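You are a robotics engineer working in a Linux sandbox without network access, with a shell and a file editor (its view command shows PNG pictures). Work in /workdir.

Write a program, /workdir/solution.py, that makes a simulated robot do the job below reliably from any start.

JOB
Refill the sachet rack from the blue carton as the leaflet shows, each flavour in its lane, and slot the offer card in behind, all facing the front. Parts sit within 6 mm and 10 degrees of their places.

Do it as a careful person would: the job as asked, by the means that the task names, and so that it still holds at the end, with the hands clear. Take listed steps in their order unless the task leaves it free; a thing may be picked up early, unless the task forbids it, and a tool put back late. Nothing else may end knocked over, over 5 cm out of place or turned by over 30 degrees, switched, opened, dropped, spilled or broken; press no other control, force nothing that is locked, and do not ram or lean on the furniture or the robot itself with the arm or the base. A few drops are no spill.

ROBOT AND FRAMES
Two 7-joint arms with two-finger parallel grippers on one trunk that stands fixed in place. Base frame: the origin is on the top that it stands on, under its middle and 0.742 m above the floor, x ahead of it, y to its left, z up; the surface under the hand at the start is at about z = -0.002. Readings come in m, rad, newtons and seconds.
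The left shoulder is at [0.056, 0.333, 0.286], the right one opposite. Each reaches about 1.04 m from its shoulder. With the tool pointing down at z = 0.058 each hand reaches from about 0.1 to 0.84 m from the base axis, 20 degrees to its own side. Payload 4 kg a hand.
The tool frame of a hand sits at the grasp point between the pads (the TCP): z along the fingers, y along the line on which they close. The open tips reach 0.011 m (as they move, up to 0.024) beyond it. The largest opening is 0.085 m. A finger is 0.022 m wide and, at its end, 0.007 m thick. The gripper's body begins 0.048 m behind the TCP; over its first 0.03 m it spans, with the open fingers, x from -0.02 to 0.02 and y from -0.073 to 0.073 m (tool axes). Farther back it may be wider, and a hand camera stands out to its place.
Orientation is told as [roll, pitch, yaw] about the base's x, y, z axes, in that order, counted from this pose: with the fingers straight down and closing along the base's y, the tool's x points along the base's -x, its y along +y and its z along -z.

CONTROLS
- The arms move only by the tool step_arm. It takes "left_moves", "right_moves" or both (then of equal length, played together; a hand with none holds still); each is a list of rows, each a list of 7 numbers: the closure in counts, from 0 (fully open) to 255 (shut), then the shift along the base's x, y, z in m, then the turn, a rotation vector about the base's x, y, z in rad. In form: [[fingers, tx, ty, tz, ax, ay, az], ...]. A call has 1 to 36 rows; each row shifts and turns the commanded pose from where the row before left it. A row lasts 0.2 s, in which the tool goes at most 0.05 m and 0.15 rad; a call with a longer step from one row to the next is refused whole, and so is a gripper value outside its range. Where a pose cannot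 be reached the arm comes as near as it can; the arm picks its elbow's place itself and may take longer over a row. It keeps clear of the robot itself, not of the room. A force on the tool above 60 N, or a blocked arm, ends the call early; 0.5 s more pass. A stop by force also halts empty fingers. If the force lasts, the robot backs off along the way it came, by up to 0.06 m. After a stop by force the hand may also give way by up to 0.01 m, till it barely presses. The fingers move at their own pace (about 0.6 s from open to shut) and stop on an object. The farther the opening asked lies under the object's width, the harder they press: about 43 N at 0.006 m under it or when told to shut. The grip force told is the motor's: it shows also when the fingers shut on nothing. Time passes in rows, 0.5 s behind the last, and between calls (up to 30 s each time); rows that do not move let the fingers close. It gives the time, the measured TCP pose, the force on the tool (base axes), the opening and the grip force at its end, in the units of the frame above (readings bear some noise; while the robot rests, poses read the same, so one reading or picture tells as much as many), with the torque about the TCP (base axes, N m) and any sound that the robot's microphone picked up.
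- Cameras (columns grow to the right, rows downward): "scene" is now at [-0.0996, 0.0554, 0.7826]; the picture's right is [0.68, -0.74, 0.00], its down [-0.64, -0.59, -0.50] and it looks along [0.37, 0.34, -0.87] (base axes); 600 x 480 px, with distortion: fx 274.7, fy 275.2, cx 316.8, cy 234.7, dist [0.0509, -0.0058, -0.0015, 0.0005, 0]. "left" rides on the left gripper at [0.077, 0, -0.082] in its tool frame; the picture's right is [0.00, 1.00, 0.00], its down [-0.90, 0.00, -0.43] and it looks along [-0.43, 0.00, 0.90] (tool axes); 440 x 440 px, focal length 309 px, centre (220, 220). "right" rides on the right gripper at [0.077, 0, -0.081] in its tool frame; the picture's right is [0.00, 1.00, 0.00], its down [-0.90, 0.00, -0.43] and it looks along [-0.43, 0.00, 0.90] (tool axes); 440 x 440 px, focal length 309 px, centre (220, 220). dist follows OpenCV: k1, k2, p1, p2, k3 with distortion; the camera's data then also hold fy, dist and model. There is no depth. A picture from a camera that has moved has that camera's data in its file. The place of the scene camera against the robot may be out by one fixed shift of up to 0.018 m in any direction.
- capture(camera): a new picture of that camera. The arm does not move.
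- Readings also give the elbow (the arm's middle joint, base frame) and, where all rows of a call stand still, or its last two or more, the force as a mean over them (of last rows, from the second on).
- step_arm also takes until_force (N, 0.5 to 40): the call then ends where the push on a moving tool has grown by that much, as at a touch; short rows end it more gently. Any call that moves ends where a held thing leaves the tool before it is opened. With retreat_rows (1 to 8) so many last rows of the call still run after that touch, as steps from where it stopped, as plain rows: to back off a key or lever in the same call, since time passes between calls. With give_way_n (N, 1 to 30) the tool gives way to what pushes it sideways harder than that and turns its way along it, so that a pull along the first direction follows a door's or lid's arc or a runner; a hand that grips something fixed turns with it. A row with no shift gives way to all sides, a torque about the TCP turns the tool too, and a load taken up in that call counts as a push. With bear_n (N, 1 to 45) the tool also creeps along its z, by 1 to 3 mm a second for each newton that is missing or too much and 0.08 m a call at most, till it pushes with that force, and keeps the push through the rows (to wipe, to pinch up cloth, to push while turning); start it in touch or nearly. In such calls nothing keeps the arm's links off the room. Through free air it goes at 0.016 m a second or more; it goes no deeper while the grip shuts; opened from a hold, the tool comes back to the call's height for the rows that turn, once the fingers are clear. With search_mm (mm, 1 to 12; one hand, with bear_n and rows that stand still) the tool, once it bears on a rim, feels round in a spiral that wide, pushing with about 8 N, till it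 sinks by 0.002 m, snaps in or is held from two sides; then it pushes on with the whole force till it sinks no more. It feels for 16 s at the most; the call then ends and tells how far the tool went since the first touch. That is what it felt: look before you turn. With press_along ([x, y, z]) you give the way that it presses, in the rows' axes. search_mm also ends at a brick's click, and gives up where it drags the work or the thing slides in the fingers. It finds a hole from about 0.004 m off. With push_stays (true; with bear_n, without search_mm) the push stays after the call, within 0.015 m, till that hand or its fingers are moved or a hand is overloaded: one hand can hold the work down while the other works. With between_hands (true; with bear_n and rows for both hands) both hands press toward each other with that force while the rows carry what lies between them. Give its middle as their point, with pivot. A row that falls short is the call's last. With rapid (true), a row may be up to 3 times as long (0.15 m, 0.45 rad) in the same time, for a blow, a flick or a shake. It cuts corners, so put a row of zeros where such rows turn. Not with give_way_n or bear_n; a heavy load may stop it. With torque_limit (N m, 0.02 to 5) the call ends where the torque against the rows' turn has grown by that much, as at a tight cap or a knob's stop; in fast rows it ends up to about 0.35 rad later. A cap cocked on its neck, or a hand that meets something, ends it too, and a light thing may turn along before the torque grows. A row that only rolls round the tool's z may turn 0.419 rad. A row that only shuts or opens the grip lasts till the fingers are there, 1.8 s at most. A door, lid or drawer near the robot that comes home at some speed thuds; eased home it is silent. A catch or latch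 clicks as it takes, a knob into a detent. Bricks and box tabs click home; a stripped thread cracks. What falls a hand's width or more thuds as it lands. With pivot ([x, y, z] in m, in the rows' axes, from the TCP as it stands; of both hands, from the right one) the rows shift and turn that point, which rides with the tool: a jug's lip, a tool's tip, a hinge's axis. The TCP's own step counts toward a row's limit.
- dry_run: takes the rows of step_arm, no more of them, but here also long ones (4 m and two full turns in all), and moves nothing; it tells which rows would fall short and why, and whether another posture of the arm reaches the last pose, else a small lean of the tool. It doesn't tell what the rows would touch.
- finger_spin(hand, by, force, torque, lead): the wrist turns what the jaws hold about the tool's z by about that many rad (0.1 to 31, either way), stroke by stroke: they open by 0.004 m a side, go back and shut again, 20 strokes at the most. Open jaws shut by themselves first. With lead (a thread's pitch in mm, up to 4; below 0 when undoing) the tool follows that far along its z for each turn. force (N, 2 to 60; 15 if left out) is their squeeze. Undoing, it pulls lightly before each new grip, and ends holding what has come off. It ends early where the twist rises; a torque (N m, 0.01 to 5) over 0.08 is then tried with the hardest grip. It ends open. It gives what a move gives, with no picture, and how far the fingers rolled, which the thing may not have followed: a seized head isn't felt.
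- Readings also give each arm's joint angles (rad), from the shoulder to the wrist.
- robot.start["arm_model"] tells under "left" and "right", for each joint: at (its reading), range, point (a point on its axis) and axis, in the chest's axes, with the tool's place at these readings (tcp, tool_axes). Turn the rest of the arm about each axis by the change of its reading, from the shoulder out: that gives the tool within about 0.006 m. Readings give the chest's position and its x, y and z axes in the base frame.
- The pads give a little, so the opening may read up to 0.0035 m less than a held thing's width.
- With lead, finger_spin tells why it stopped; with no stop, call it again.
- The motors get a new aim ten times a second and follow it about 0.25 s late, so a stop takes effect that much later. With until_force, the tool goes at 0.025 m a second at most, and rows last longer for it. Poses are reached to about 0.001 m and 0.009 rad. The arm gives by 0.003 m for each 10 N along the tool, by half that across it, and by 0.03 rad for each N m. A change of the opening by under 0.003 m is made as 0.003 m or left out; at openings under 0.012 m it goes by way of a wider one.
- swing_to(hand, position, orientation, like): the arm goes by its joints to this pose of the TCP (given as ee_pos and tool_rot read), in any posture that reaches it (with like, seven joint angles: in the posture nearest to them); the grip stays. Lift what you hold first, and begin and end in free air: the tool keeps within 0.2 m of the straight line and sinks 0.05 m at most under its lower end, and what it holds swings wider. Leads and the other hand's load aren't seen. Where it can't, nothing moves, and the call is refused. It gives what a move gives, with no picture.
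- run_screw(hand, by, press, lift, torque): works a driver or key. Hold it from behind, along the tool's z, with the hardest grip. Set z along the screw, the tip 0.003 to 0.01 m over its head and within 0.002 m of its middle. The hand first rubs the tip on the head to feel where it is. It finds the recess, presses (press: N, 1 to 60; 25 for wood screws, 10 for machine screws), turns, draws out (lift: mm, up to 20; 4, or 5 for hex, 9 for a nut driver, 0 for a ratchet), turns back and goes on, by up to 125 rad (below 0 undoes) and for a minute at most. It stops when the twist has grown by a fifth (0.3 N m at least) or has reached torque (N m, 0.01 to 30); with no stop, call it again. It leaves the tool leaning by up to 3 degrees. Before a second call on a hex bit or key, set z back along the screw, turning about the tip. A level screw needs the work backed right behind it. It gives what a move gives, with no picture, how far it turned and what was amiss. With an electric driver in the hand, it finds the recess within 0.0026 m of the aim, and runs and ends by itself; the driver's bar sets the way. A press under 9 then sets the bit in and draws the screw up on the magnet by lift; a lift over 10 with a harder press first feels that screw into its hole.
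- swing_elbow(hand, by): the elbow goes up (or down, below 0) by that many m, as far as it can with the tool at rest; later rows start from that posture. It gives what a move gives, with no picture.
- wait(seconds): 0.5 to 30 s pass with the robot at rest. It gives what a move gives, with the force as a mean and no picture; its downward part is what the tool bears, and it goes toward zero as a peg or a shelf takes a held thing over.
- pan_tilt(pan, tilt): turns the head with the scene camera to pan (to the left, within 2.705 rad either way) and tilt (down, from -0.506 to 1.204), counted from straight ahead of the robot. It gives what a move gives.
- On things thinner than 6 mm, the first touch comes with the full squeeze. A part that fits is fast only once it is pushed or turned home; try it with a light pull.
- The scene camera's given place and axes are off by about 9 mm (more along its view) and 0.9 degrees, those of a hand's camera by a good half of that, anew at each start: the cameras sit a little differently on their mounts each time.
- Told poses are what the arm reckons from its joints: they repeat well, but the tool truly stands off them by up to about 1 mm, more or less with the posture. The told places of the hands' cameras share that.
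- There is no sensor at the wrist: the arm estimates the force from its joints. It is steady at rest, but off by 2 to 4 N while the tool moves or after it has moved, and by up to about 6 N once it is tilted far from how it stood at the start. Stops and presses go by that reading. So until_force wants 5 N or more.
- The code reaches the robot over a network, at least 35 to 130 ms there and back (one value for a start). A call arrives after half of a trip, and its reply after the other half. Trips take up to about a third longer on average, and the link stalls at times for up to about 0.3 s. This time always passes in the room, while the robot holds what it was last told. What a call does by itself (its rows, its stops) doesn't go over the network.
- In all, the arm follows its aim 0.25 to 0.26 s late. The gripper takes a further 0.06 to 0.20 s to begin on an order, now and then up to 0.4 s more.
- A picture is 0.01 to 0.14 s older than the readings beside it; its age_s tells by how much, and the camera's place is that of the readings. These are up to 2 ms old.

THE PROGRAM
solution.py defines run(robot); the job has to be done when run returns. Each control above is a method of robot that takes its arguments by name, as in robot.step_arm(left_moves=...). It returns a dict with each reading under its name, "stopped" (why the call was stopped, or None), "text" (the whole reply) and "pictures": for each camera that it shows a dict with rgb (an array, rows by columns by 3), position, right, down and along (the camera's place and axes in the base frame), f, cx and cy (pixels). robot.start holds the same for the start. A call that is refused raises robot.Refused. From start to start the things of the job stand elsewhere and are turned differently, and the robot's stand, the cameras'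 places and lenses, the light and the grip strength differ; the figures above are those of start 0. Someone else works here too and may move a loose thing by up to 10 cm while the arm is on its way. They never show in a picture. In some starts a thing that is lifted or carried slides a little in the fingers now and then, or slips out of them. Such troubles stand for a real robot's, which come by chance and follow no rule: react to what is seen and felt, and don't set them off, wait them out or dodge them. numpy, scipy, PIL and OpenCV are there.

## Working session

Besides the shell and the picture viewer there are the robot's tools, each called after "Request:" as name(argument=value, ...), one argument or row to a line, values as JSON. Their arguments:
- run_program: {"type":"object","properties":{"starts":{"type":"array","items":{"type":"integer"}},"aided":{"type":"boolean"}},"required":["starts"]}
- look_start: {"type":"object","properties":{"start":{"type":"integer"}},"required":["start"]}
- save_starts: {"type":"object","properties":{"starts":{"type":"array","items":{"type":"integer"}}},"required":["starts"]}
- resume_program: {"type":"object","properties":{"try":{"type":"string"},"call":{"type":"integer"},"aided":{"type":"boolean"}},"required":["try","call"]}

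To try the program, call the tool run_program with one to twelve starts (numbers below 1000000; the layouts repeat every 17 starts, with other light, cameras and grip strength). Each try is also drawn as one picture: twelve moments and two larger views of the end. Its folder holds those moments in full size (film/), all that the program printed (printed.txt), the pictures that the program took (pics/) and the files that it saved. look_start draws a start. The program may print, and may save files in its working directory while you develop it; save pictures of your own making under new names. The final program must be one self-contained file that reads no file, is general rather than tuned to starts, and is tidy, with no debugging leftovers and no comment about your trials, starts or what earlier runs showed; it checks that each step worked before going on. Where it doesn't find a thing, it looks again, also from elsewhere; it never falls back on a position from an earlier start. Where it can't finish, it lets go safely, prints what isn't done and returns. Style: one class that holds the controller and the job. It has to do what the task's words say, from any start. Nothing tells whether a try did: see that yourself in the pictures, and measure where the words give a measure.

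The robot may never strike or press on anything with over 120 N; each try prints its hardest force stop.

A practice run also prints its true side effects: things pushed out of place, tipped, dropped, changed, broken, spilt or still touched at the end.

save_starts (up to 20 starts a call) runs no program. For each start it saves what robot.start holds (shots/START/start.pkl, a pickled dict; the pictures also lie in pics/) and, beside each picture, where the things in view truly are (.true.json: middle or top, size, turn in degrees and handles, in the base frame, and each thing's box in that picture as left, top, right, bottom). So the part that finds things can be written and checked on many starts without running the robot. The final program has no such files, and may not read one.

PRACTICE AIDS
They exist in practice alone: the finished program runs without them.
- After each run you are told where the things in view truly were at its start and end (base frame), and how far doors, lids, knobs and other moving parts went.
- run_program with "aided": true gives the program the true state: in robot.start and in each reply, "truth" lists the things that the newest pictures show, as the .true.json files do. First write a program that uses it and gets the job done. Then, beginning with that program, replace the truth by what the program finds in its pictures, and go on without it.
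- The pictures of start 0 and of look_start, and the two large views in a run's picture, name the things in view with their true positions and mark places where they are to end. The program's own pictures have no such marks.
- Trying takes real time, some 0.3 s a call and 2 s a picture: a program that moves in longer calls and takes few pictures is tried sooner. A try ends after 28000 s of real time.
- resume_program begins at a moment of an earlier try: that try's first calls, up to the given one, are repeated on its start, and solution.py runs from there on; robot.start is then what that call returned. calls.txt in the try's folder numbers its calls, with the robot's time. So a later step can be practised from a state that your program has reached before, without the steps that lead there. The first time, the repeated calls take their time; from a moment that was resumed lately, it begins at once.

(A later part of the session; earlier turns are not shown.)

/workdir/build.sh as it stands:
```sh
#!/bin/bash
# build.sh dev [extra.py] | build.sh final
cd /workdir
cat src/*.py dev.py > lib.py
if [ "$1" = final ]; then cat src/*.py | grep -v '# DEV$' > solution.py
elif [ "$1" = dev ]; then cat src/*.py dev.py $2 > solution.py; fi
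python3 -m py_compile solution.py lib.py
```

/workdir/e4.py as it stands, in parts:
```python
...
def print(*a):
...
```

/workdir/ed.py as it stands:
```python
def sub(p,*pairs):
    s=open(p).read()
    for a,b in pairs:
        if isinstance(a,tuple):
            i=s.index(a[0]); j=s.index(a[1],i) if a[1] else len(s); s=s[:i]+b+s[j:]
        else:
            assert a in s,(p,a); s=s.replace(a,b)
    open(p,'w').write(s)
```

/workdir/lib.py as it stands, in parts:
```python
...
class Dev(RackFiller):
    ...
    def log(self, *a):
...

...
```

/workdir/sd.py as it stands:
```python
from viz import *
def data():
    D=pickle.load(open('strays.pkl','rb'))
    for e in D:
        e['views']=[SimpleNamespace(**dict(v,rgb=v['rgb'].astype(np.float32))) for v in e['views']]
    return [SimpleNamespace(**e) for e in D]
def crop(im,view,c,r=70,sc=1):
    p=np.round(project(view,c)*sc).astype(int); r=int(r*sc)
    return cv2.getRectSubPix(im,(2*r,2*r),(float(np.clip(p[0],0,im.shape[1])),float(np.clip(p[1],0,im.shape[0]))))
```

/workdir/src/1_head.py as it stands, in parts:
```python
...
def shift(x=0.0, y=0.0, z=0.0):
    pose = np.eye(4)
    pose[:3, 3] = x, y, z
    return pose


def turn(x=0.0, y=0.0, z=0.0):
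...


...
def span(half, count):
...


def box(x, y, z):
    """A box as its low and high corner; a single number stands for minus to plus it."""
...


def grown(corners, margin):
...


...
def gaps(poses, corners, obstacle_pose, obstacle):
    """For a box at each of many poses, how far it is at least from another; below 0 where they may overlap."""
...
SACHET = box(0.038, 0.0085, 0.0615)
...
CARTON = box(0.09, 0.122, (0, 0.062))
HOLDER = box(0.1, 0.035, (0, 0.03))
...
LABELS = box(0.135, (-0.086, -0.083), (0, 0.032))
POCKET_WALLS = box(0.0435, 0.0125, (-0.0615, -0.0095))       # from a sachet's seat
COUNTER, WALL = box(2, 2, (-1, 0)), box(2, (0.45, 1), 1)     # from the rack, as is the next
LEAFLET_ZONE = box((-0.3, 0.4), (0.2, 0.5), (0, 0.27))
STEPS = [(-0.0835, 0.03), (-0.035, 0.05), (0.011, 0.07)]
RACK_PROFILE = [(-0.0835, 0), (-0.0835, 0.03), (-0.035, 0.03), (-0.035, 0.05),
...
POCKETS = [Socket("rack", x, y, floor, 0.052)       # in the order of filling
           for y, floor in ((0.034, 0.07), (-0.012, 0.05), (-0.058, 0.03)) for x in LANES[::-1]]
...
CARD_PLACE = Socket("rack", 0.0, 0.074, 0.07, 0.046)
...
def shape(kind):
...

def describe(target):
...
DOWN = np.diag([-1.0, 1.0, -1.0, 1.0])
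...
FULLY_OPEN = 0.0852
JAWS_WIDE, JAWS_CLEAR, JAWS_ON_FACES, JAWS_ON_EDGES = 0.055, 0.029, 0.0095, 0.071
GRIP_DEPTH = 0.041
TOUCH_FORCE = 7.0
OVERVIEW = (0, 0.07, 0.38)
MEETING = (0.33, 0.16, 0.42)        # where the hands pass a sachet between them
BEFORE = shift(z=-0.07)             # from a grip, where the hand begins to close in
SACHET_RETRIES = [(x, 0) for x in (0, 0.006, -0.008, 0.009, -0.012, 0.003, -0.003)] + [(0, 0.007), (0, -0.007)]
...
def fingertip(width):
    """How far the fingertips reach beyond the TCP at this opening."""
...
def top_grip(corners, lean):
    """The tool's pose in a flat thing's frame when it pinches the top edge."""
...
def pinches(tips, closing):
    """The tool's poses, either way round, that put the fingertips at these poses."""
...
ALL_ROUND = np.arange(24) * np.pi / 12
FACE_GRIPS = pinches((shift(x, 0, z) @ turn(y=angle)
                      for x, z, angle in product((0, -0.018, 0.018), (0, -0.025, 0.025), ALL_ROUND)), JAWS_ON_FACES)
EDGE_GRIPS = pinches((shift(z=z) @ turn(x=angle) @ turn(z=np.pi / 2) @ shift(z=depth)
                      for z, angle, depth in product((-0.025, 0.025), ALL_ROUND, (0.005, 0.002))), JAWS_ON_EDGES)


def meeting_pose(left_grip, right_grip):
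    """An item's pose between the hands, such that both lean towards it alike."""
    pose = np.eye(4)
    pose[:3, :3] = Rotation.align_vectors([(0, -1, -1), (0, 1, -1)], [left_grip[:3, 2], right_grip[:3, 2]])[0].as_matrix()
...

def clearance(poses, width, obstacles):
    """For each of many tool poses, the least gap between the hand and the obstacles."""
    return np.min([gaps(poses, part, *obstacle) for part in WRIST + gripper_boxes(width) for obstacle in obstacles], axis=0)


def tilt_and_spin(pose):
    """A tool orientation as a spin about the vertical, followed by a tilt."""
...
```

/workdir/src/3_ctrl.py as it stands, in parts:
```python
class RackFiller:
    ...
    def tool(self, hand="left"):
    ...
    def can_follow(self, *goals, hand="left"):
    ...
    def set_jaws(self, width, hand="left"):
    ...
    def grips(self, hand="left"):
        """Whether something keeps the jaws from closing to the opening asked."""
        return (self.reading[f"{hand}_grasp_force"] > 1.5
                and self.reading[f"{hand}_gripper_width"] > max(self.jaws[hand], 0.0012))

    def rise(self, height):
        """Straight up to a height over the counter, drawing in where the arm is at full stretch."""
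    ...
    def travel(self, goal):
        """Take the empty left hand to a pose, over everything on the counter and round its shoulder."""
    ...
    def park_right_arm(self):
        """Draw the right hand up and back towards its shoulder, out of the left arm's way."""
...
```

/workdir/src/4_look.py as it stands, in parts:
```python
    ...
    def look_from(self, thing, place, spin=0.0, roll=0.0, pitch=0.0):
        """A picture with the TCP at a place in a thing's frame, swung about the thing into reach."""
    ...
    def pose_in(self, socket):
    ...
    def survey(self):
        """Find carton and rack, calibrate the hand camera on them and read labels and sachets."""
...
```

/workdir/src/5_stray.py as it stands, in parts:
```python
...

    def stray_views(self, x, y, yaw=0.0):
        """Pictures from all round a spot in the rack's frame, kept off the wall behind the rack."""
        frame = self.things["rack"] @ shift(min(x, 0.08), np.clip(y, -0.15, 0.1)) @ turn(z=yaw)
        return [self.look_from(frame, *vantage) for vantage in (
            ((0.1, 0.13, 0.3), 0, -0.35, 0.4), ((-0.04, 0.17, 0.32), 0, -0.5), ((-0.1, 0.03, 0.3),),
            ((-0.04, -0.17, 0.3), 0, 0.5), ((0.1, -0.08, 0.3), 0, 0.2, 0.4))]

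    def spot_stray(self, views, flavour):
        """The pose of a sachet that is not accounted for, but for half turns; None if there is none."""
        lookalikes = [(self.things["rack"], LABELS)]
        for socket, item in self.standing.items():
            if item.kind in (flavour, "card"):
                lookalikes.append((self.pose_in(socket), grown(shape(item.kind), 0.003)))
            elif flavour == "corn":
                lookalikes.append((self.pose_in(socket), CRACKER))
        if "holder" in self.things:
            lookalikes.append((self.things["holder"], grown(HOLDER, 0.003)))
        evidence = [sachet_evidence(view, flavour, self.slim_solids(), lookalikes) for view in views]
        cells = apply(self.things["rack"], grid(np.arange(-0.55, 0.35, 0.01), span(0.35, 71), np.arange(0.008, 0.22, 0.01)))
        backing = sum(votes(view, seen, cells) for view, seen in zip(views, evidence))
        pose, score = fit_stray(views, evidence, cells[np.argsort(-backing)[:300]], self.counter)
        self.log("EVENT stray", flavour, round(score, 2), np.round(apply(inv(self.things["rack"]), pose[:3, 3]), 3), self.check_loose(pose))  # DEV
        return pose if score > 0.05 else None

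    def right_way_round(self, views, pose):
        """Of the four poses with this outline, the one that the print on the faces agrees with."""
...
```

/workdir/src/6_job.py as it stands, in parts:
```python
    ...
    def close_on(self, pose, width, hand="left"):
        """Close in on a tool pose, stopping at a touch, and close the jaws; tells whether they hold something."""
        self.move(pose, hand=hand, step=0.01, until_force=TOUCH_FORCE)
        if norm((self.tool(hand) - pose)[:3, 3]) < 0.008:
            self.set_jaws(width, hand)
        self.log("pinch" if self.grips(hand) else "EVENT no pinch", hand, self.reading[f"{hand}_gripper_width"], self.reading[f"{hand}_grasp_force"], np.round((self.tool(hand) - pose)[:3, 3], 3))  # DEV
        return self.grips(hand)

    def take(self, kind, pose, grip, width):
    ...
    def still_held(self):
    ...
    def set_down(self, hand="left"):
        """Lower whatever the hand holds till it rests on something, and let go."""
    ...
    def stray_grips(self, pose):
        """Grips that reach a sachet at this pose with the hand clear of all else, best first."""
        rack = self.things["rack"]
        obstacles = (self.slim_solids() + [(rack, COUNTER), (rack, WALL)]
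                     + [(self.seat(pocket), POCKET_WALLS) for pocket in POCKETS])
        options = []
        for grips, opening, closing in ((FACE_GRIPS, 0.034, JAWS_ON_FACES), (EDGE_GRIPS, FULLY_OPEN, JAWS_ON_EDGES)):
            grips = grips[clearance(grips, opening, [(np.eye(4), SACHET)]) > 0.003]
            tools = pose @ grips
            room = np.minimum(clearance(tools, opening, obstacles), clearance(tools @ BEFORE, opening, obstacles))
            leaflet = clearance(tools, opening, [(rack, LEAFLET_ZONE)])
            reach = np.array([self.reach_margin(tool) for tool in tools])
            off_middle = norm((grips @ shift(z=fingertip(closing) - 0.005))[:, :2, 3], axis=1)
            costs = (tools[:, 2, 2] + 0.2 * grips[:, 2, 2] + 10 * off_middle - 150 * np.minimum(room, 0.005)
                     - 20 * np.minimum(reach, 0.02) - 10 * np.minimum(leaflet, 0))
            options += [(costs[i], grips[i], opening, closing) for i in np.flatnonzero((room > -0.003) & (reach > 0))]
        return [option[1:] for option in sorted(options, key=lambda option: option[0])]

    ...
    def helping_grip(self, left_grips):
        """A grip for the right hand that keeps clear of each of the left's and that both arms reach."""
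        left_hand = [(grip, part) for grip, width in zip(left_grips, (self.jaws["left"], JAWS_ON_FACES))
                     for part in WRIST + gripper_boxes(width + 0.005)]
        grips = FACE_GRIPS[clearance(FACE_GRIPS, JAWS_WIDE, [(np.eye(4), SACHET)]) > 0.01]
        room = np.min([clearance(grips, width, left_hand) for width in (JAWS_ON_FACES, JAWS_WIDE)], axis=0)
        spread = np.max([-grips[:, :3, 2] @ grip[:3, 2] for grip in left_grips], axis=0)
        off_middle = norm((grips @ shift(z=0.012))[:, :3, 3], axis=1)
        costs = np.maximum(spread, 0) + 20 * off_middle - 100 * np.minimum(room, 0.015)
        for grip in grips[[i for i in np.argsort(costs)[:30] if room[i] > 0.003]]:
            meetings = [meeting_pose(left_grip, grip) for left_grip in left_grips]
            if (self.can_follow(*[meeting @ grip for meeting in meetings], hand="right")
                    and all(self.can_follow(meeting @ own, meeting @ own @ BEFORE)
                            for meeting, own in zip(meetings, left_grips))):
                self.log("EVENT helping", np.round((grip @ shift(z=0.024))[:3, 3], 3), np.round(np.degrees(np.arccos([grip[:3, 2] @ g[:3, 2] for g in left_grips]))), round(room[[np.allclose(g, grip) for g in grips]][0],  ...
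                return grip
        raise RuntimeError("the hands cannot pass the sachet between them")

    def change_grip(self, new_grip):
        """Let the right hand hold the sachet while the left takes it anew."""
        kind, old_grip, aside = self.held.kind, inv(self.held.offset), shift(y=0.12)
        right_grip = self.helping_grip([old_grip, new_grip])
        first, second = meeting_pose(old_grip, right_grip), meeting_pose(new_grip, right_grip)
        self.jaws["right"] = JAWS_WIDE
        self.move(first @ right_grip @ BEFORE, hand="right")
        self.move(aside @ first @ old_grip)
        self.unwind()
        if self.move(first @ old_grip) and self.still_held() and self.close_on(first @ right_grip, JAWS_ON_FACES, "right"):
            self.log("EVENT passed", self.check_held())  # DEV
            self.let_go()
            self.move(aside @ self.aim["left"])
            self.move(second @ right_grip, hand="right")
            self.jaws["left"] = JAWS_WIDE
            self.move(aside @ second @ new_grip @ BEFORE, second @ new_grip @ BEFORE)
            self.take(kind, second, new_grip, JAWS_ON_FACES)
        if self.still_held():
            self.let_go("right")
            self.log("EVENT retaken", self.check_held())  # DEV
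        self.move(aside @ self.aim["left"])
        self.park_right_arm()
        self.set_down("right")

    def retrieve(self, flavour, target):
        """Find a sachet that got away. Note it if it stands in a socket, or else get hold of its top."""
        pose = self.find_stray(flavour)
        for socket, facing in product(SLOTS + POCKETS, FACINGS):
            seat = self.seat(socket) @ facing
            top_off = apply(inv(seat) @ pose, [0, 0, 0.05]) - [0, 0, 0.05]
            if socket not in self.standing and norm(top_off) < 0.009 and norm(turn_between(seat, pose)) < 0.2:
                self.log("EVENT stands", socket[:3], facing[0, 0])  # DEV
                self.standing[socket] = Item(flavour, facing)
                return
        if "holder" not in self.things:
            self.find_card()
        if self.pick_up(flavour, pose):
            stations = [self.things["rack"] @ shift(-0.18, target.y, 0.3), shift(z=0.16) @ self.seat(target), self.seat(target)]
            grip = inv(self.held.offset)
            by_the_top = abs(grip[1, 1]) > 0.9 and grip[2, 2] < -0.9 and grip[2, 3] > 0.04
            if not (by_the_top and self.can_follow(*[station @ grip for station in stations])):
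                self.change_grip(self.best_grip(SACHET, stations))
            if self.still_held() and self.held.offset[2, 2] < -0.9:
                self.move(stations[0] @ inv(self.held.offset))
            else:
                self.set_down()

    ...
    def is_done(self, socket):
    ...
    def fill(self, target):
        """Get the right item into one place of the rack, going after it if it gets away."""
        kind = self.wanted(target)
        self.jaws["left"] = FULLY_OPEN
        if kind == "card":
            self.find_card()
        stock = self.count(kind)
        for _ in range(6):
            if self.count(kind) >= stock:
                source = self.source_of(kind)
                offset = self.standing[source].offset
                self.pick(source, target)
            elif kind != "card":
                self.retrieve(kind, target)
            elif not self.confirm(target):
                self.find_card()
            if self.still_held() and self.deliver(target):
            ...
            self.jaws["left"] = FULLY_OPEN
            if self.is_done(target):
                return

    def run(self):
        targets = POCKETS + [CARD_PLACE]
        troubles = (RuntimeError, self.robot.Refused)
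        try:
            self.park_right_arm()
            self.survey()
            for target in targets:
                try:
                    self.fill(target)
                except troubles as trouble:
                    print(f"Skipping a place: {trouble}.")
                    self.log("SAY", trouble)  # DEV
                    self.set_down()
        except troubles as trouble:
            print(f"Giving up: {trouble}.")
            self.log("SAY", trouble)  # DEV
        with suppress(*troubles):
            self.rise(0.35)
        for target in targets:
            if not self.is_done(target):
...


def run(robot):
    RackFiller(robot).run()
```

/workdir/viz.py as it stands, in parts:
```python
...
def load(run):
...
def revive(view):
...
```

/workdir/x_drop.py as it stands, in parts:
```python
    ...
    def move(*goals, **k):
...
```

```bash
cd /workdir && python3 - <<'E'
from ed import sub
sub('src/1_head.py',
('MEETING = (0.33, 0.16, 0.42)        # where the hands pass a sachet between them\nBEFORE = shift(z=-0.07) ','MEETING = (0.33, 0.1, 0.41)         # where the hands pass a sachet between them\nWAITING = (0.33, 0.36, 0.38)        # where the left hand keeps out of the way meanwhile\nBEFORE = shift(z=-0.065)'),
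(("    pose = np.eye(4)\n    pose[:3, :3] = Rotation.align","def clearance"),'''    aligned, _ = Rotation.align_vectors([(0.5, -1, -0.87), (0.5, 1, -0.87)], [left_grip[:3, 2], right_grip[:3, 2]])
    pose = turn(*aligned.as_rotvec())
    return shift(*MEETING - (pose @ right_grip)[:3, 3]) @ pose


def waiting_pose(tool):
    return shift(*WAITING) @ turn(z=tilt_and_spin(tool)[1]) @ DOWN


'''))
sub('src/6_job.py',
("spread = np.max([-grips[:, :3, 2] @ grip[:3, 2] for grip in left_grips], axis=0)","in_line = np.max([abs(grips[:, :3, 2] @ grip[:3, 2]) for grip in left_grips], axis=0)"),
("costs = np.maximum(spread, 0) +","costs = in_line +"),
("for i in np.argsort(costs)[:30] if room[i] > 0.003]]","for i in np.argsort(costs) if room[i] > 0.003 and in_line[i] < 0.9][:30]]"),
("self.can_follow(meeting @ own, meeting @ own @ BEFORE)","self.can_follow(waiting_pose(meeting @ own), meeting @ own @ BEFORE, meeting @ own)"),
("kind, old_grip, aside = self.held.kind, inv(self.held.offset), shift(y=0.12)","kind, old_grip = self.held.kind, inv(self.held.offset)"),
("self.move(aside @ first @ old_grip)","self.move(waiting_pose(first @ old_grip))"),
("if self.move(first @ old_grip) and self.still_held() and self.close_on(","self.move(first @ old_grip @ BEFORE, first @ old_grip)\n        if self.still_held() and self.close_on("),
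("self.move(aside @ self.aim[\"left\"])","self.move(waiting_pose(self.aim[\"left\"]))"),
("            self.move(aside @ second @ new_grip @ BEFORE, second @ new_grip @ BEFORE)\n","            self.travel(waiting_pose(second @ new_grip))\n            self.move(second @ new_grip @ BEFORE)\n"),
("norm(top_off) < 0.009","norm(top_off) < 0.015"))
E
./build.sh dev x_drop.py
```

```text
(no output)
```

Request:
run_program(
  starts=[22],
  aided=true,
)

```text
start 22: the program ran to its end; ended at 1075 s after 537 calls; force stops 0; side effects: none; picture: runs/019_start22/film.png
truly, at the start (base frame, m): sachet rack middle [0.33, 0.409, 0.055], turned -130.0 degrees; corn cracker sachet middle [0.386, 0.731, 0.059], turned -125.0 degrees; lime biscuit sachet middle [0.337, 0.66, 0.059], turned -125.0 degrees; sea salt cracker sachet middle [0.419, 0.708, 0.059], turned 55.0 degrees; lime biscuit sachet middle [0.452, 0.685, 0.059], turned -125.0 degrees; corn cracker sachet middle [0.403, 0.614, 0.059], turned 55.0 degrees; sea salt cracker sachet middle [0.436, 0.591, 0.059], turned -125.0 degrees; sea salt cracker sachet middle [0.518, 0.639, 0.059], turned -125.0 degrees; corn cracker sachet middle [0.469, 0.569, 0.059], turned -125.0 degrees; lime biscuit sachet middle [0.551, 0.616, 0.059], turned 55.0 degrees; offer card middle [0.091, 0.161, 0.1], turned -111.0 degrees; sachet rack leaflet middle [0.537, 0.112, 0.126], turned -110.0 degrees; plum cracker sachet middle [0.37, 0.637, 0.059], turned -125.0 degrees; plum cracker sachet middle [0.485, 0.662, 0.059], turned -125.0 degrees; blue refill carton middle [0.444, 0.638, 0.025], turned -125.0 degrees; card holder middle [0.089, 0.162, 0.009], turned -111.0 degrees
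truly, at the end (base frame, m): sachet rack middle [0.33, 0.409, 0.055], turned -130.0 degrees; corn cracker sachet middle [0.321, 0.417, 0.105], turned -130.0 degrees; lime biscuit sachet middle [0.34, 0.514, 0.085], turned -130.0 degrees; sea salt cracker sachet middle [0.299, 0.322, 0.125], turned -130.0 degrees; lime biscuit sachet middle [0.465, 0.582, 0.091], turned 56.0 degrees; corn cracker sachet middle [0.354, 0.388, 0.125], turned -130.0 degrees; sea salt cracker sachet middle [0.437, 0.598, 0.059], turned -124.0 degrees; sea salt cracker sachet middle [0.265, 0.349, 0.105], turned -130.0 degrees; corn cracker sachet middle [0.512, 0.633, 0.078], turned 56.0 degrees; lime biscuit sachet middle [0.412, 0.454, 0.125], turned -130.0 degrees; offer card middle [0.386, 0.363, 0.164], turned -130.0 degrees; sachet rack leaflet middle [0.537, 0.112, 0.126], turned -110.0 degrees; plum cracker sachet middle [0.485, 0.666, 0.059], turned -124.0 degrees; blue refill carton middle [0.445, 0.643, 0.025], turned -124.0 degrees
Skipping a place: a lime sachet lies where the hand cannot take it.
Skipping a place: a sea salt sachet lies where the hand cannot take it.
Not done: the left sachet of the middle row.
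Not done: the right sachet of the front row.
Not done: the middle sachet of the front row.
```

```bash
cd /workdir && cut -c1-220 runs/019_start22/log.txt | sed 's/  */ /g' | grep -v " sachet \| track \| spot " | head -120
```

```text
[37 v12] calibrated [ 0.3 -0.3 -2.1 -0.1 -0.2 -0.2 -0.7] 19 [9, 8] err [ 0.3 -0.4 -0.9] yaw 0.17 err [-0. -0.4 -0.9] yaw 0.20
[37 v12] lanes ('lime', 'corn', 'sea salt') [1. 1. 1.]
[37 v12] grip 0.0 [1. 0.]
[53 v13] pinch left 0.0129 12.8 [-0. 0. -0.]
[53 v13] taken sea true-est [0.2 0.1 0.1] yaw -0.3 tilt 0/0
[65 v14] EVENT lost [0.028 0.034 0.26 ]
[80 v19] EVENT stray sea salt 0.34 [0.013 0.032 0.149] sea true-est [-0.1 0.2 -0.9] yaw 0.5 tilt 57/123
[86 v19] short [ 0.048 -0.034 0.001] [0.09 0.12 0. ] [-1.669, -1.197, -0.864, 1.906, -0.674, 1.66, -0.051] []
[96 v19] unwind [-1.669, -1.197, -0.864, 1.906, -0.674, 1.66, -0.051] [1.878, 0.173, 1.372, 1.955, 0.269, 1.279, -1.447] [-0.0002 0.0004 -0.0003] [ 0.005 -0.002 -0.003] 0.0851
[102 v20] unwind [0.731, 0.667, 0.997, 1.187, -0.173, 1.796, -0.707] [0.342, 0.541, 0.19, 1.169, 0.175, 1.792, -1.066] [-0.0003 0.0001 0. ] [-0.002 0.004 -0.001] 0.0851
[110 v22] unwind [-0.625, -0.009, 0.742, 2.049, -0.45, 1.363, 0.623] [-0.623, -0.009, 0.74, 2.047, -0.449, 1.363, 0.623] [0. 0. 0.] [0. 0.002 0.001] 0.0851
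[113 v24] EVENT stray sea salt 0.34 [0.014 0.032 0.149] sea true-est [0.3 0.4 0.4] yaw -178.9 tilt 57/57
[113 v24] EVENT faces [-0.46 -0.09 0.04 1.41] sea true-est [-0.3 -0.4 0.4] yaw 1.1 tilt 57/57
[129 v24] unwind [-1.025, -0.644, -0.827, 1.806, -0.466, 1.78, -0.672] [0.176, -0.223, -0.424, 1.815, -0.094, 1.531, -1.468] [0.0001 0.0001 0.0002] [ 0.003 -0.002 -0.004] 0.0851
[135 v25] unwind [0.131, -0.321, -0.641, 1.833, -0.19, 1.571, -1.958] [1.033, -0.239, -0.065, 1.848, -0.016, 1.532, -2.306] [-0.0003 0.0001 0. ] [ 0.002 -0.001 0.002] 0.0851
[143 v29] located holder err [ 0.3 -1. -0.9] yaw 0.41
[143 v29] card offe true-est [ 0.1 0.9 -0.1] yaw -0.4 tilt 1/1 [0.79, 0.97, 0.87] [57.15 0.09 0.72] [-0.1 2.3 1. ]
[143 v29] EVENT plan 0.034 tilt [12. 45.] [0. 0. 0.025]
[150 v29] unwind [1.145, -0.351, 0.688, 1.97, 0.424, 1.405, -1.429] [-0.026, -0.22, -0.113, 1.95, 0.145, 1.283, -1.005] [0. 0. 0.0002] [0.002 0.002 0.001] 0.0339
[162 v29] pinch left 0.0129 13.1 [ 0. -0. -0.]
[162 v29] taken corn true-est [ -53.7 -26.7 -235.1] yaw 2.9 tilt 0/57
[166 v29] grip 0.0 [-1. 0.]
[166 v29] EVENT helping [ 0.001 0. -0.025] [120. 75.] 0.021
[186 v29] pinch right 0.0123 7.3 [-0. 0. -0.]
[186 v29] EVENT passed offe true-est [ -72.4 -360.8 -149.9] yaw -13.2 tilt 1/33
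[203 v29] pinch left 0.0119 6.8 [-0. 0. -0.]
[203 v29] taken offe true-est [-114.9 -362.3 -99.6] yaw -0.1 tilt 1/47
[206 v29] EVENT retaken offe true-est [-114.8 -361.8 -99.3] yaw -0.1 tilt 1/47
[226 v30] above sea true-est [ 0.4 -0.2 -0.4] yaw -0.2 tilt 1/0
 STOP stopped in row 17 (left hand): the force on the tool changed F [-0.6, 0.4, 0.8]
[230 v30] short [-0.001 -0. -0.002] [ 0. 0. -0.] [-0.117, 0.058, -0.155, 2.318, 0.012, 0.764, -0.922] 
[230 v30] lower 0 0 0.0004 sea true-est [ 1.2 -0.5 0. ] yaw -0.3 tilt 0/0
[234 v31] placed sea true-est [-0.5 -0.3 0.4] yaw -0.2 tilt 0/0 1.0 0.06
[234 v31] grip 0.0 [1. 0.]
[244 v32] pinch left 0.0129 13.1 [ 0. -0. -0.001]
[244 v32] taken corn true-est [-0.2 -0.3 0.1] yaw -0.3 tilt 0/0
[255 v32] unwind [-0.923, 0.496, -0.742, 1.525, 0.346, 1.257, 2.396] [-0.538, 0.401, -0.14, 1.534, 0.061, 1.215, 2.656] [ 0. -0.0003 0.0003] [ 0. -0.006 0.005] 0.0129
[258 v33] EVENT lost [-0.09 0.034 0.26 ]
[272 v38] EVENT stray corn 0.08 [-0.238 0.029 0.092] corn true-est [-2.9 1.1 -1.1] yaw 157.3 tilt 90/87
[285 v38] unwind [-0.335, 0.716, -0.901, 1.253, 0.963, 1.735, -1.463] [0.227, 0.557, 0.187, 1.279, 0.419, 1.431, -1.086] [ 0.0001 -0.0004 0.0003] [ 0.001 -0.002 0.004] 0.0851
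[294 v43] EVENT stray corn 0.09 [-0.239 0.029 0.092] corn true-est [3.3 0.5 0.3] yaw -17.4 tilt 90/92
[294 v43] EVENT faces [-0.18 -0.05 0.03 0.4 ] corn true-est [3.3 0.5 0.3] yaw -17.4 tilt 90/92
[294 v43] EVENT plan 0.034 tilt [ 6. 90.] [ 0.018 0. -0.025]
[320 v43] pinch left 0.0129 12.3 [-0. -0. 0.001]
[320 v43] taken corn true-est [ 2.9 -0.5 -0.2] yaw -17.5 tilt 90/92
[324 v43] grip 0.0 [-1. 0.]
[324 v43] EVENT helping [-0.018 0. -0. ] [135. 135.] 0.019
[346 v43] pinch right 0.0119 11.4 [-0.001 -0. 0. ]
[346 v43] EVENT passed corn true-est [ 1.7 0.2 -0.6] yaw 1.4 tilt 142/143
[371 v43] pinch left 0.0119 11.0 [-0. 0.001 -0. ]
[371 v43] taken corn true-est [ 1.3 0.6 -0.2] yaw -3.0 tilt 72/70
[374 v43] EVENT retaken corn true-est [ 1.2 0.6 -0. ] yaw -3.0 tilt 72/70
[391 v44] above corn true-est [1.2 0.8 0.2] yaw -0.3 tilt 2/0
 STOP stopped in row 17 (left hand): the force on the tool changed F [-1.8, -0.1, -0.9]
[395 v44] short [-0.001 -0. -0.003] [ 0. 0. -0.] [-0.112, 0.182, 0.099, 2.162, -0.028, 0.801, -0.648] 
[395 v44] lower 0 0 0.0012 corn true-est [2.1 0.2 0.2] yaw -0.3 tilt 1/0
[400 v45] placed corn true-est [-0. 0.5 0.4] yaw -0.2 tilt 0/0 1.0 0.04
[400 v45] grip 0.0 [1. 0.]
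[409 v46] pinch left 0.0129 12.4 [0. 0. 0.001]
[409 v46] taken lime true-est [ 0.8 -0.1 0.1] yaw -0.1 tilt 0/0
[420 v46] unwind [-0.902, 0.483, -0.709, 1.524, 0.326, 1.253, 2.41] [-0.534, 0.394, -0.129, 1.534, 0.051, 1.215, 2.658] [0.0001 0. 0.0005] [ 0.002 0.001 -0.006] 0.0129
[423 v47] above lime true-est [-0.4 0.4 -0.2] yaw 0.0 tilt 1/0
[427 v47] lower 0 0 0.0002 lime true-est [ 0. -0.1 0.2] yaw 0.0 tilt 0/0
[432 v48] placed lime true-est [-0.4 0.6 0.4] yaw -0.2 tilt 0/0 1.0 0.04
[432 v48] grip 0.0 [-1. 0.]
[445 v49] pinch left 0.0129 13.8 [-0. -0. 0.]
[445 v49] taken sea true-est [0.2 0.5 0. ] yaw -0.3 tilt 0/0
[453 v50] above sea true-est [ 0.7 0.7 -0.5] yaw -0.2 tilt 0/0
 STOP stopped in row 17 (left hand): the force on the tool changed F [-1.5, 0.6, 0.7]
[457 v50] short [ 0. -0. -0.003] [ 0. 0. -0.] [0.173, 0.016, 0.279, 2.457, -0.007, 0.667, -0.766] 
[457 v50] lower 0 0 0.0008 sea true-est [ 0.4 0.9 -0.4] yaw -0.2 tilt 0/0
[462 v51] placed sea true-est [0.4 0.9 0.4] yaw -0.2 tilt 0/0 1.0 0.09
[462 v51] grip 0.0 [-1. 0.]
[472 v52] pinch left 0.0129 12.6 [0.001 0. 0.001]
[472 v52] taken corn true-est [-0.3 -0.4 0. ] yaw -0.0 tilt 0/0
[480 v53] above corn true-est [ 0.1 -0. 0.4] yaw -0.2 tilt 0/0
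[484 v53] lower 0 0 0.0005 corn true-est [-0.1 0. -0.1] yaw -0.2 tilt 0/0
[489 v54] placed corn true-est [-0.7 0.4 0.4] yaw -0.2 tilt 0/0 1.0 0.04
[489 v54] grip 0.0 [-1. 0.]
[498 v55] pinch left 0.0123 13.8 [-0. -0. 0.001]
[498 v55] taken lime true-est [ 0.1 0. -1. ] yaw -0.1 tilt 0/0
[506 v56] EVENT lost [-0.086 -0.012 0.261]
[517 v61] EVENT stray lime 0.14 [-0.207 -0.018 0.101] lime true-est [ 2.5 -1.5 1.9] yaw -155.7 tilt 93/93
[530 v61] unwind [-0.497, 0.574, -1.033, 1.559, 0.916, 1.628, -1.501] [0.353, 0.37, 0.302, 1.592, 0.429, 1.279, -1.061] [ 0.0003 -0.0001 0.0005] [ 0.003 -0.002 0.003] 0.0847
[539 v66] EVENT stray lime 0.15 [-0.207 -0.017 0.1 ] lime true-est [-2.4 -1. -1.8] yaw 46.0 tilt 93/88
[539 v66] EVENT faces [-0.54 0.01 0.42 0.76] lime true-est [-2.4 1. 1.8] yaw 46.0 tilt 93/92
[539 v66] grip 0.16 [-0.99 0.12]
 STOP stopped in row 7 (left hand): the force on the tool changed F [-1.2, -0.1, -0.3]
[556 v67] short [-0.001 -0. -0.046] [-0. -0. -0.] [-0.747, 0.606, -0.175, 1.566, 0.066, 1.091, -0.4] 
[556 v67] EVENT no pinch left 0.0287 0.0 [0.001 0. 0.046]
[569 v72] EVENT stray sea salt 0.02 [-0.222 -0.037 0.042] sea true-est [ -9. 16.3 -20.7] yaw 50.1 tilt 0/110
[586 v72] unwind [-2.557, -0.728, -1.953, 1.374, -0.206, 1.206, -0.346] [0.288, 0.503, 0.45, 1.412, 0.332, 1.22, -0.805] [ 0.0005 0. -0.0002] [-0.001 0. 0.002] 0.0851
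[594 v77] EVENT stray sea salt 0.05 [-0.342 -0.017 0.035] plum true-est [ 25.3 -48.4 29.8] yaw -173.2 tilt 0/89
[611 v82] EVENT stray sea salt 0.12 [-0.286 0.061 0.035] corn true-est [ 27.4 -64.7 -68.7] yaw -79.0 tilt 0/89
[622 v82] unwind [-0.239, 0.747, -0.719, 1.101, 0.935, 1.689, -1.283] [0.25, 0.646, 0.318, 1.136, 0.339, 1.424, -0.932] [-0.0005 0.0005 0. ] [0.002 0.002 0.002] 0.0851
[633 v87] EVENT stray sea salt 0.1 [-0.281 0.06 0.035] corn true-est [ 26. -64.7 -63.4] yaw -83.3 tilt 0/89
[633 v87] EVENT faces [-0.12 0.02 0.05 0.26] corn true-est [ 26. -64.7 -63.4] yaw -83.3 tilt 0/89
[633 v87] grip 0.0 [-1. 0.]
 STOP stopped in row 7 (left hand): the force on the tool changed F [-1.0, 0.2, 1.1]
[648 v88] short [-0. -0. -0.048] [-0. 0. -0.] [-0.494, 0.546, 0.058, 1.655, -0.035, 0.941, -0.403] 
[648 v88] EVENT no pinch left 0.0297 0.3 [0. 0. 0.048]
[661 v93] EVENT stray corn 0.13 [-0.216 0.015 0.068] corn true-est [-2.9 11.5 0.9] yaw 177.2 tilt 0/14
[673 v93] unwind [-0.241, 0.578, -0.667, 1.377, 0.799, 1.597, -1.419] [0.363, 0.497, 0.353, 1.403, 0.358, 1.367, -1.061] [-0.0002 0.0002 -0.0004] [ 0.005 -0.001 0.001] 0.0851
[681 v98] EVENT stray corn 0.13 [-0.216 0.013 0.068] corn true-est [ 3.2 10. -0.3] yaw -2.9 tilt 0/167
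[681 v98] EVENT faces [-0.26 -0.2 -0.08 0.22] corn true-est [ 3.2 10. -0.3] yaw -2.9 tilt 0/167
[681 v98] EVENT plan 0.0852 tilt [ 3. 165.] [ 0. 0.001 -0.02 ]
[709 v98] EVENT no pinch left 0.07 3.0 [0. 0. 0.001]
[729 v101] unwind [-1.653, 0.672, -0.89, 1.314, 0.003, 1.368, 0.005] [-1.339, 0.538, -0.271, 1.323, -0.349, 1.426, 0.29] [ 0.0002 0.0004 -0.0002] [ 0.002 -0.005 -0.002] 0.0851
[732 v103] EVENT stray corn 0.14 [-0.22 0.013 0.067] corn true-est [ 3.9 9.3 -0.8] yaw -4.3 tilt 0/168
[743 v103] unwind [-0.241, 0.595, -0.649, 1.342, 0.796, 1.609, -1.414] [0.335, 0.518, 0.335, 1.368, 0.363, 1.388, -1.072] [-0.0003 -0.0002 -0.0002] [-0.004 -0.003 0.001] 0.0851
[753 v108] EVENT stray corn 0.13 [-0.219 0.012 0.066] corn true-est [ 3.4 8.7 -1.5] yaw -5.4 tilt 0/167
[753 v108] EVENT faces [-0.23 -0.21 -0.09 0.16] corn true-est [ 3.4 8.7 -1.5] yaw -5.4 tilt 0/167
[753 v108] EVENT plan 0.0852 tilt [ 3. 165.] [ 0. 0.001 -0.02 ]
 EVENT moved blue refill carton [0.444, 0.638, 0.025] -125.0 -> [0.445, 0.64, 0.025] -124.0
[781 v108] EVENT no pinch left 0.07 2.9 [-0. 0.001 0.002]
[799 v110] unwind [-0.768, 0.764, -0.607, 0.873, 0.403, 1.597, -0.562] [-0.513, 0.7, 0.051, 0.885, -0.037, 1.557, -0.318] [ 0.0005 0.0005 -0.0003] [ 0.002 -0. 0.005] 0.0851
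[804 v113] EVENT stray corn 0.14 [-0.22 0.015 0.066] corn true-est [-1.4 10.6 2.7] yaw 176.2 tilt 0/17
[822 v116] unwind [-1.73, 0.567, -0.874, 1.468, -0.077, 1.243, -0.059] [-1.356, 0.435, -0.232, 1.484, -0.412, 1.316, 0.232] [ 0. -0.0008 -0.0004] [ 0.001 -0.002 0. ] 0.0851
[825 v118] EVENT stray corn 0.13 [-0.224 0.016 0.056] corn true-est [-3.9 7. 15.3] yaw 174.1 tilt 0/27
[825 v118] EVENT faces [-0.04 0. 0. 0.02] corn true-est [-3.9 7. 15.3] yaw 174.1 tilt 0/27
```

```bash
cd /workdir && python3 viz.py 019_start22 "[62,63,64,65,66,96]" 3 0.8 x
```

```text
(no output)
```

View /workdir/v/a.png

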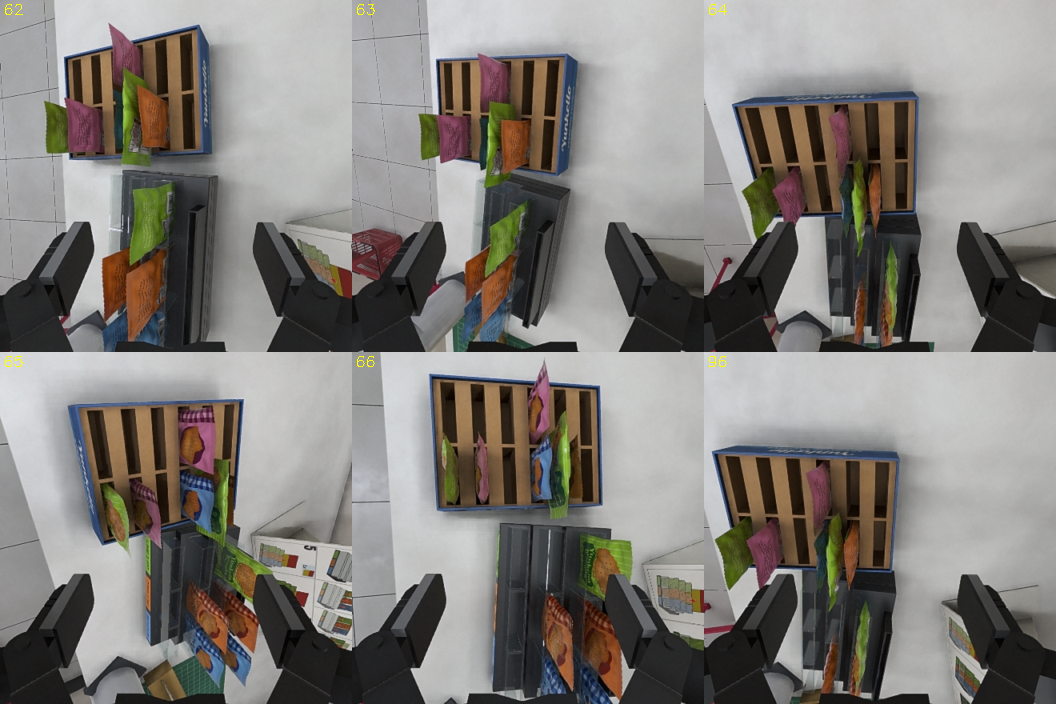

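```bash
cd /workdir && python3 - <<'E'
from ed import sub
sub('src/1_head.py',
(("FACE_GRIPS = ","EDGE_GRIPS"),'''FACE_GRIPS = pinches((shift(x, 0, z) @ turn(y=angle)
                      for x, z, angle in product(span(0.026, 5), span(0.048, 5), ALL_ROUND)), JAWS_ON_FACES)
'''),
("0.0095, 0.071","0.0095, 0.067"),
("LEAFLET_ZONE = box((-0.3, 0.4), (0.2, 0.5), (0, 0.27))\n","LEAFLET_ZONE, CARD_ZONE = box((-0.3, 0.4), (0.2, 0.5), (0, 0.27)), box((0.14, 0.5), 0.25, (0, 0.21))\n"),
("# from the rack, as is the next","# from the rack, as are the zones"))
sub('src/3_ctrl.py',("max(self.jaws[hand], 0.0012))","max(self.jaws[hand] - 0.003, 0.0012))"))
sub('src/5_stray.py',
(("    def stray_views","    def spot_stray"),'''    def stray_views(self, x, y, yaw=0.0):
        """Pictures from all round a spot in the rack's frame, kept off the wall and the arm's own shoulder."""
        frame = self.things["rack"] @ shift(min(x, -0.03), np.clip(y, -0.15, 0.1)) @ turn(z=yaw)
        pitch = np.clip(-2 * x, 0, 0.4)
        return [self.look_from(frame, *vantage) for vantage in (
            ((0.1, 0.13, 0.3), 0, -0.35, pitch), ((-0.04, 0.17, 0.32), 0, -0.5), ((-0.1, 0.03, 0.3),),
            ((-0.04, -0.17, 0.3), 0, 0.5), ((0.1, -0.08, 0.3), 0, 0.2, pitch))]

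'''),
('''        lookalikes = [(self.things["rack"], LABELS)]
''','''        lookalikes = [(self.things["rack"], LABELS)]
        if flavour == "sea salt":
            lookalikes.append((self.things["carton"], grown(CARTON, (0.003, 0.003, -0.006))))
        if flavour == "corn":
            lookalikes.append((self.things["rack"], CARD_ZONE))
'''),
('''            if item.kind in (flavour, "card"):
                lookalikes.append((self.pose_in(socket), grown(shape(item.kind), 0.003)))
''','''            if item.kind == flavour:
                lookalikes.append((self.pose_in(socket), grown(SACHET, 0.003)))
'''),
('''        if "holder" in self.things:
            lookalikes.append((self.things["holder"], grown(HOLDER, 0.003)))
''',''))
sub('src/6_job.py',
('''        if "holder" not in self.things:
''','''        if gaps(pose[None], SACHET, self.things["rack"], CARD_ZONE)[0] < 0:
'''),
("((FACE_GRIPS, 0.034, JAWS_ON_FACES), (EDGE_GRIPS, FULLY_OPEN, JAWS_ON_EDGES))","STRAY_GRIPS"),
("leaflet = clearance(tools, opening, [(rack, LEAFLET_ZONE)])","caution = clearance(tools, opening, [(rack, LEAFLET_ZONE), (rack, CARD_ZONE)])"),
("np.minimum(leaflet, 0)","np.minimum(caution, 0)"),
("off_middle = norm((grips @ shift(z=fingertip(closing) - 0.005))[:, :2, 3], axis=1)","off_middle = norm((grips @ shift(z=fingertip(closing) - 0.008))[:, :3, 3] / SACHET[1], axis=1)"),
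("10 * off_middle - 150","0.5 * off_middle ** 2 - 4 * opening - 150"),
("        self.move(pose, hand=hand, step=0.01, until_force=TOUCH_FORCE)\n        if norm((self.tool(hand) - pose)[:3, 3]) < 0.008:\n            self.set_jaws(width, hand)\n",
 "        self.move(pose, hand=hand, step=0.01, until_force=TOUCH_FORCE)\n        if norm((self.tool(hand) - pose)[:3, 3]) > 0.008:\n            self.log('EVENT blocked', hand)  # DEV\n            return False\n        self.set_jaws(width, hand)\n"),
(("    def run(self):","def run(robot)"),'''    def run(self):
        targets = POCKETS + [CARD_PLACE]
        try:
            self.park_right_arm()
            self.survey()
            for target in targets:
                self.fill(target)
        except (RuntimeError, self.robot.Refused) as trouble:
            print(f"Giving up: {trouble}.")
            self.log("SAY", trouble)  # DEV
        with suppress(self.robot.Refused):
            self.set_down()
            self.rise(0.35)
        for target in targets:
            if not self.is_done(target):
                print(f"Not done: {describe(target)}.")


'''),
('''            if self.is_done(target):
                return
''','''            if self.is_done(target):
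                return
        raise RuntimeError(f"{describe(target)} does not stay in its place")
'''))
sub('src/1_head.py',('''JAWS_ON_EDGES)


def meeting''','''JAWS_ON_EDGES)
STRAY_GRIPS = [(FACE_GRIPS, 0.034, JAWS_ON_FACES), (FACE_GRIPS, 0.022, JAWS_ON_FACES),       # opening, closing
               (EDGE_GRIPS, FULLY_OPEN, JAWS_ON_EDGES)]


def meeting'''))
sub('src/6_job.py',("- 4 * opening - 150","- 10 * (opening - closing) - 150"))
E
./build.sh dev x_drop.py; cat > t16.py <<'E'
from sd import *
import time
D=data(); P=pickle.load(open('P.pkl','rb'))
V=load('019_start22'); d=revive(V[66]); p=d.spot_stray(V[57:67],'lime'); D.append(SimpleNamespace(views=V[57:67],t=V[66].truth[1])); P.append(p)
for n,(e,p) in enumerate(zip(D,P)):
    if p is None: continue
    d=revive(e.views[-1]); d.robot.truth=[e.t]; out=[]; d.log=lambda *a:out.append(a)
    p=d.right_way_round(e.views,p); t=time.time(); G=d.stray_grips(p); msg=[len(G),round(time.time()-t,1)]
    if G:
        g,o,c=G[0]; d.jaws['left']=c; d.can_follow=lambda *a,**k:True
        msg+=[o,np.round(np.degrees(np.arccos([-(p@g)[2,2],-g[2,2]]))),np.round((g@shift(z=fingertip(c)))[:3,3],3)]
        try:
            h=d.helping_grip([g,top_grip(SACHET,0)]); msg+=[*out[-1][1:]]
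        except RuntimeError: msg+=['NONE']
    print(n,round(np.degrees(np.arccos(p[2,2]))),*msg)
E
python3 t16.py | sed 's/  */ /g'
```

```text
EVENT stray lime 0.15 [-0.207 -0.017 0.1 ] lime true-est [-2.4 -1. -1.8] yaw 46.0 tilt 93/88
0 55 93 0.6 0.034 [10. 45.] [-0.013 0. 0. ] [ 0.001 0. -0.024] [120. 75.] 0.017
1 26 132 0.6 0.0852 [16. 15.] [ 0. -0.001 0.02 ] [ 0.012 0. -0.024] [90. 90.] 0.023
2 74 20 0.6 0.034 [43. 90.] [-0.026 0. 0.048] [ 0.013 0. -0. ] [135. 135.] 0.016
3 69 178 0.6 0.034 [ 6. 75.] [0. 0. 0.] [ 0.026 0. -0.024] [120. 45.] 0.022
4 60 119 0.6 0.034 [30. 30.] [-0.026 0. 0.024] [-0.001 0. -0.024] [105. 75.] 0.019
5 87 8 0.6 0.0852 [ 18. 105.] [ 0. -0.005 0.026] [ 0.012 0. -0.048] [90. 90.] 0.015
6 93 57 0.6 0.0852 [ 4. 90.] [ 0. -0.005 0.025] [-0.012 0. -0.024] [ 90. 105.] 0.021
7 3 154 0.7 0.034 [3. 0.] [0. 0. 0.024] [ 0.012 0. -0.024] [90. 90.] 0.024
8 140 17 0.6 0.034 [ 35. 120.] [-0.013 0. 0.048] [ 0.001 0. -0.024] [120. 120.] 0.035
9 7 140 0.6 0.034 [7. 0.] [0. 0. 0.024] [ 0.012 0. -0.024] [90. 90.] 0.024
10 3 58 0.5 0.034 [3. 0.] [0. 0. 0.048] [ 0.012 0. -0.024] [90. 90.] 0.024
11 1 206 0.6 0.034 [14. 15.] [0. 0. 0.] [-0.014 0. -0.024] [90. 75.] 0.015
12 18 170 0.5 0.0852 [ 4. 15.] [0. 0.001 0.02 ] [ 0.012 0. -0.024] [90. 90.] 0.023
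14 4 80 0.6 0.0852 [4. 0.] [ 0. -0. 0.02] [ 0.012 0. -0.024] [90. 90.] 0.024
15 4 125 0.6 0.034 [4. 0.] [0. 0. 0.] [-0.014 0. -0.024] [90. 90.] 0.013
16 9 73 0.5 0.034 [9. 0.] [0. 0. 0.048] [ 0.012 0. -0.024] [90. 90.] 0.024
17 6 50 0.6 0.034 [6. 0.] [0.026 0. 0.048] [ 0.012 0. -0.024] [90. 90.] 0.024
18 93 108 0.5 0.034 [18. 75.] [0.013 0. 0. ] [-0.014 0. -0.024] [135. 60.] 0.024
20 109 42 0.6 0.034 [ 31. 120.] [-0.013 0. -0.048] [-0.001 0. -0. ] [120. 120.] 0.011
21 1 72 0.5 0.0852 [1. 0.] [ 0. -0. 0.02] [ 0.012 0. -0.024] [90. 90.] 0.024
22 113 18 0.5 0.0852 [ 15. 105.] [ 0. -0.005 0.026] [ 0.012 0. -0.048] [90. 90.] 0.015
23 92 30 0.6 0.034 [ 2. 90.] [ 0.026 0. -0.024] [-0.013 0. -0. ] [135. 135.] 0.016
```

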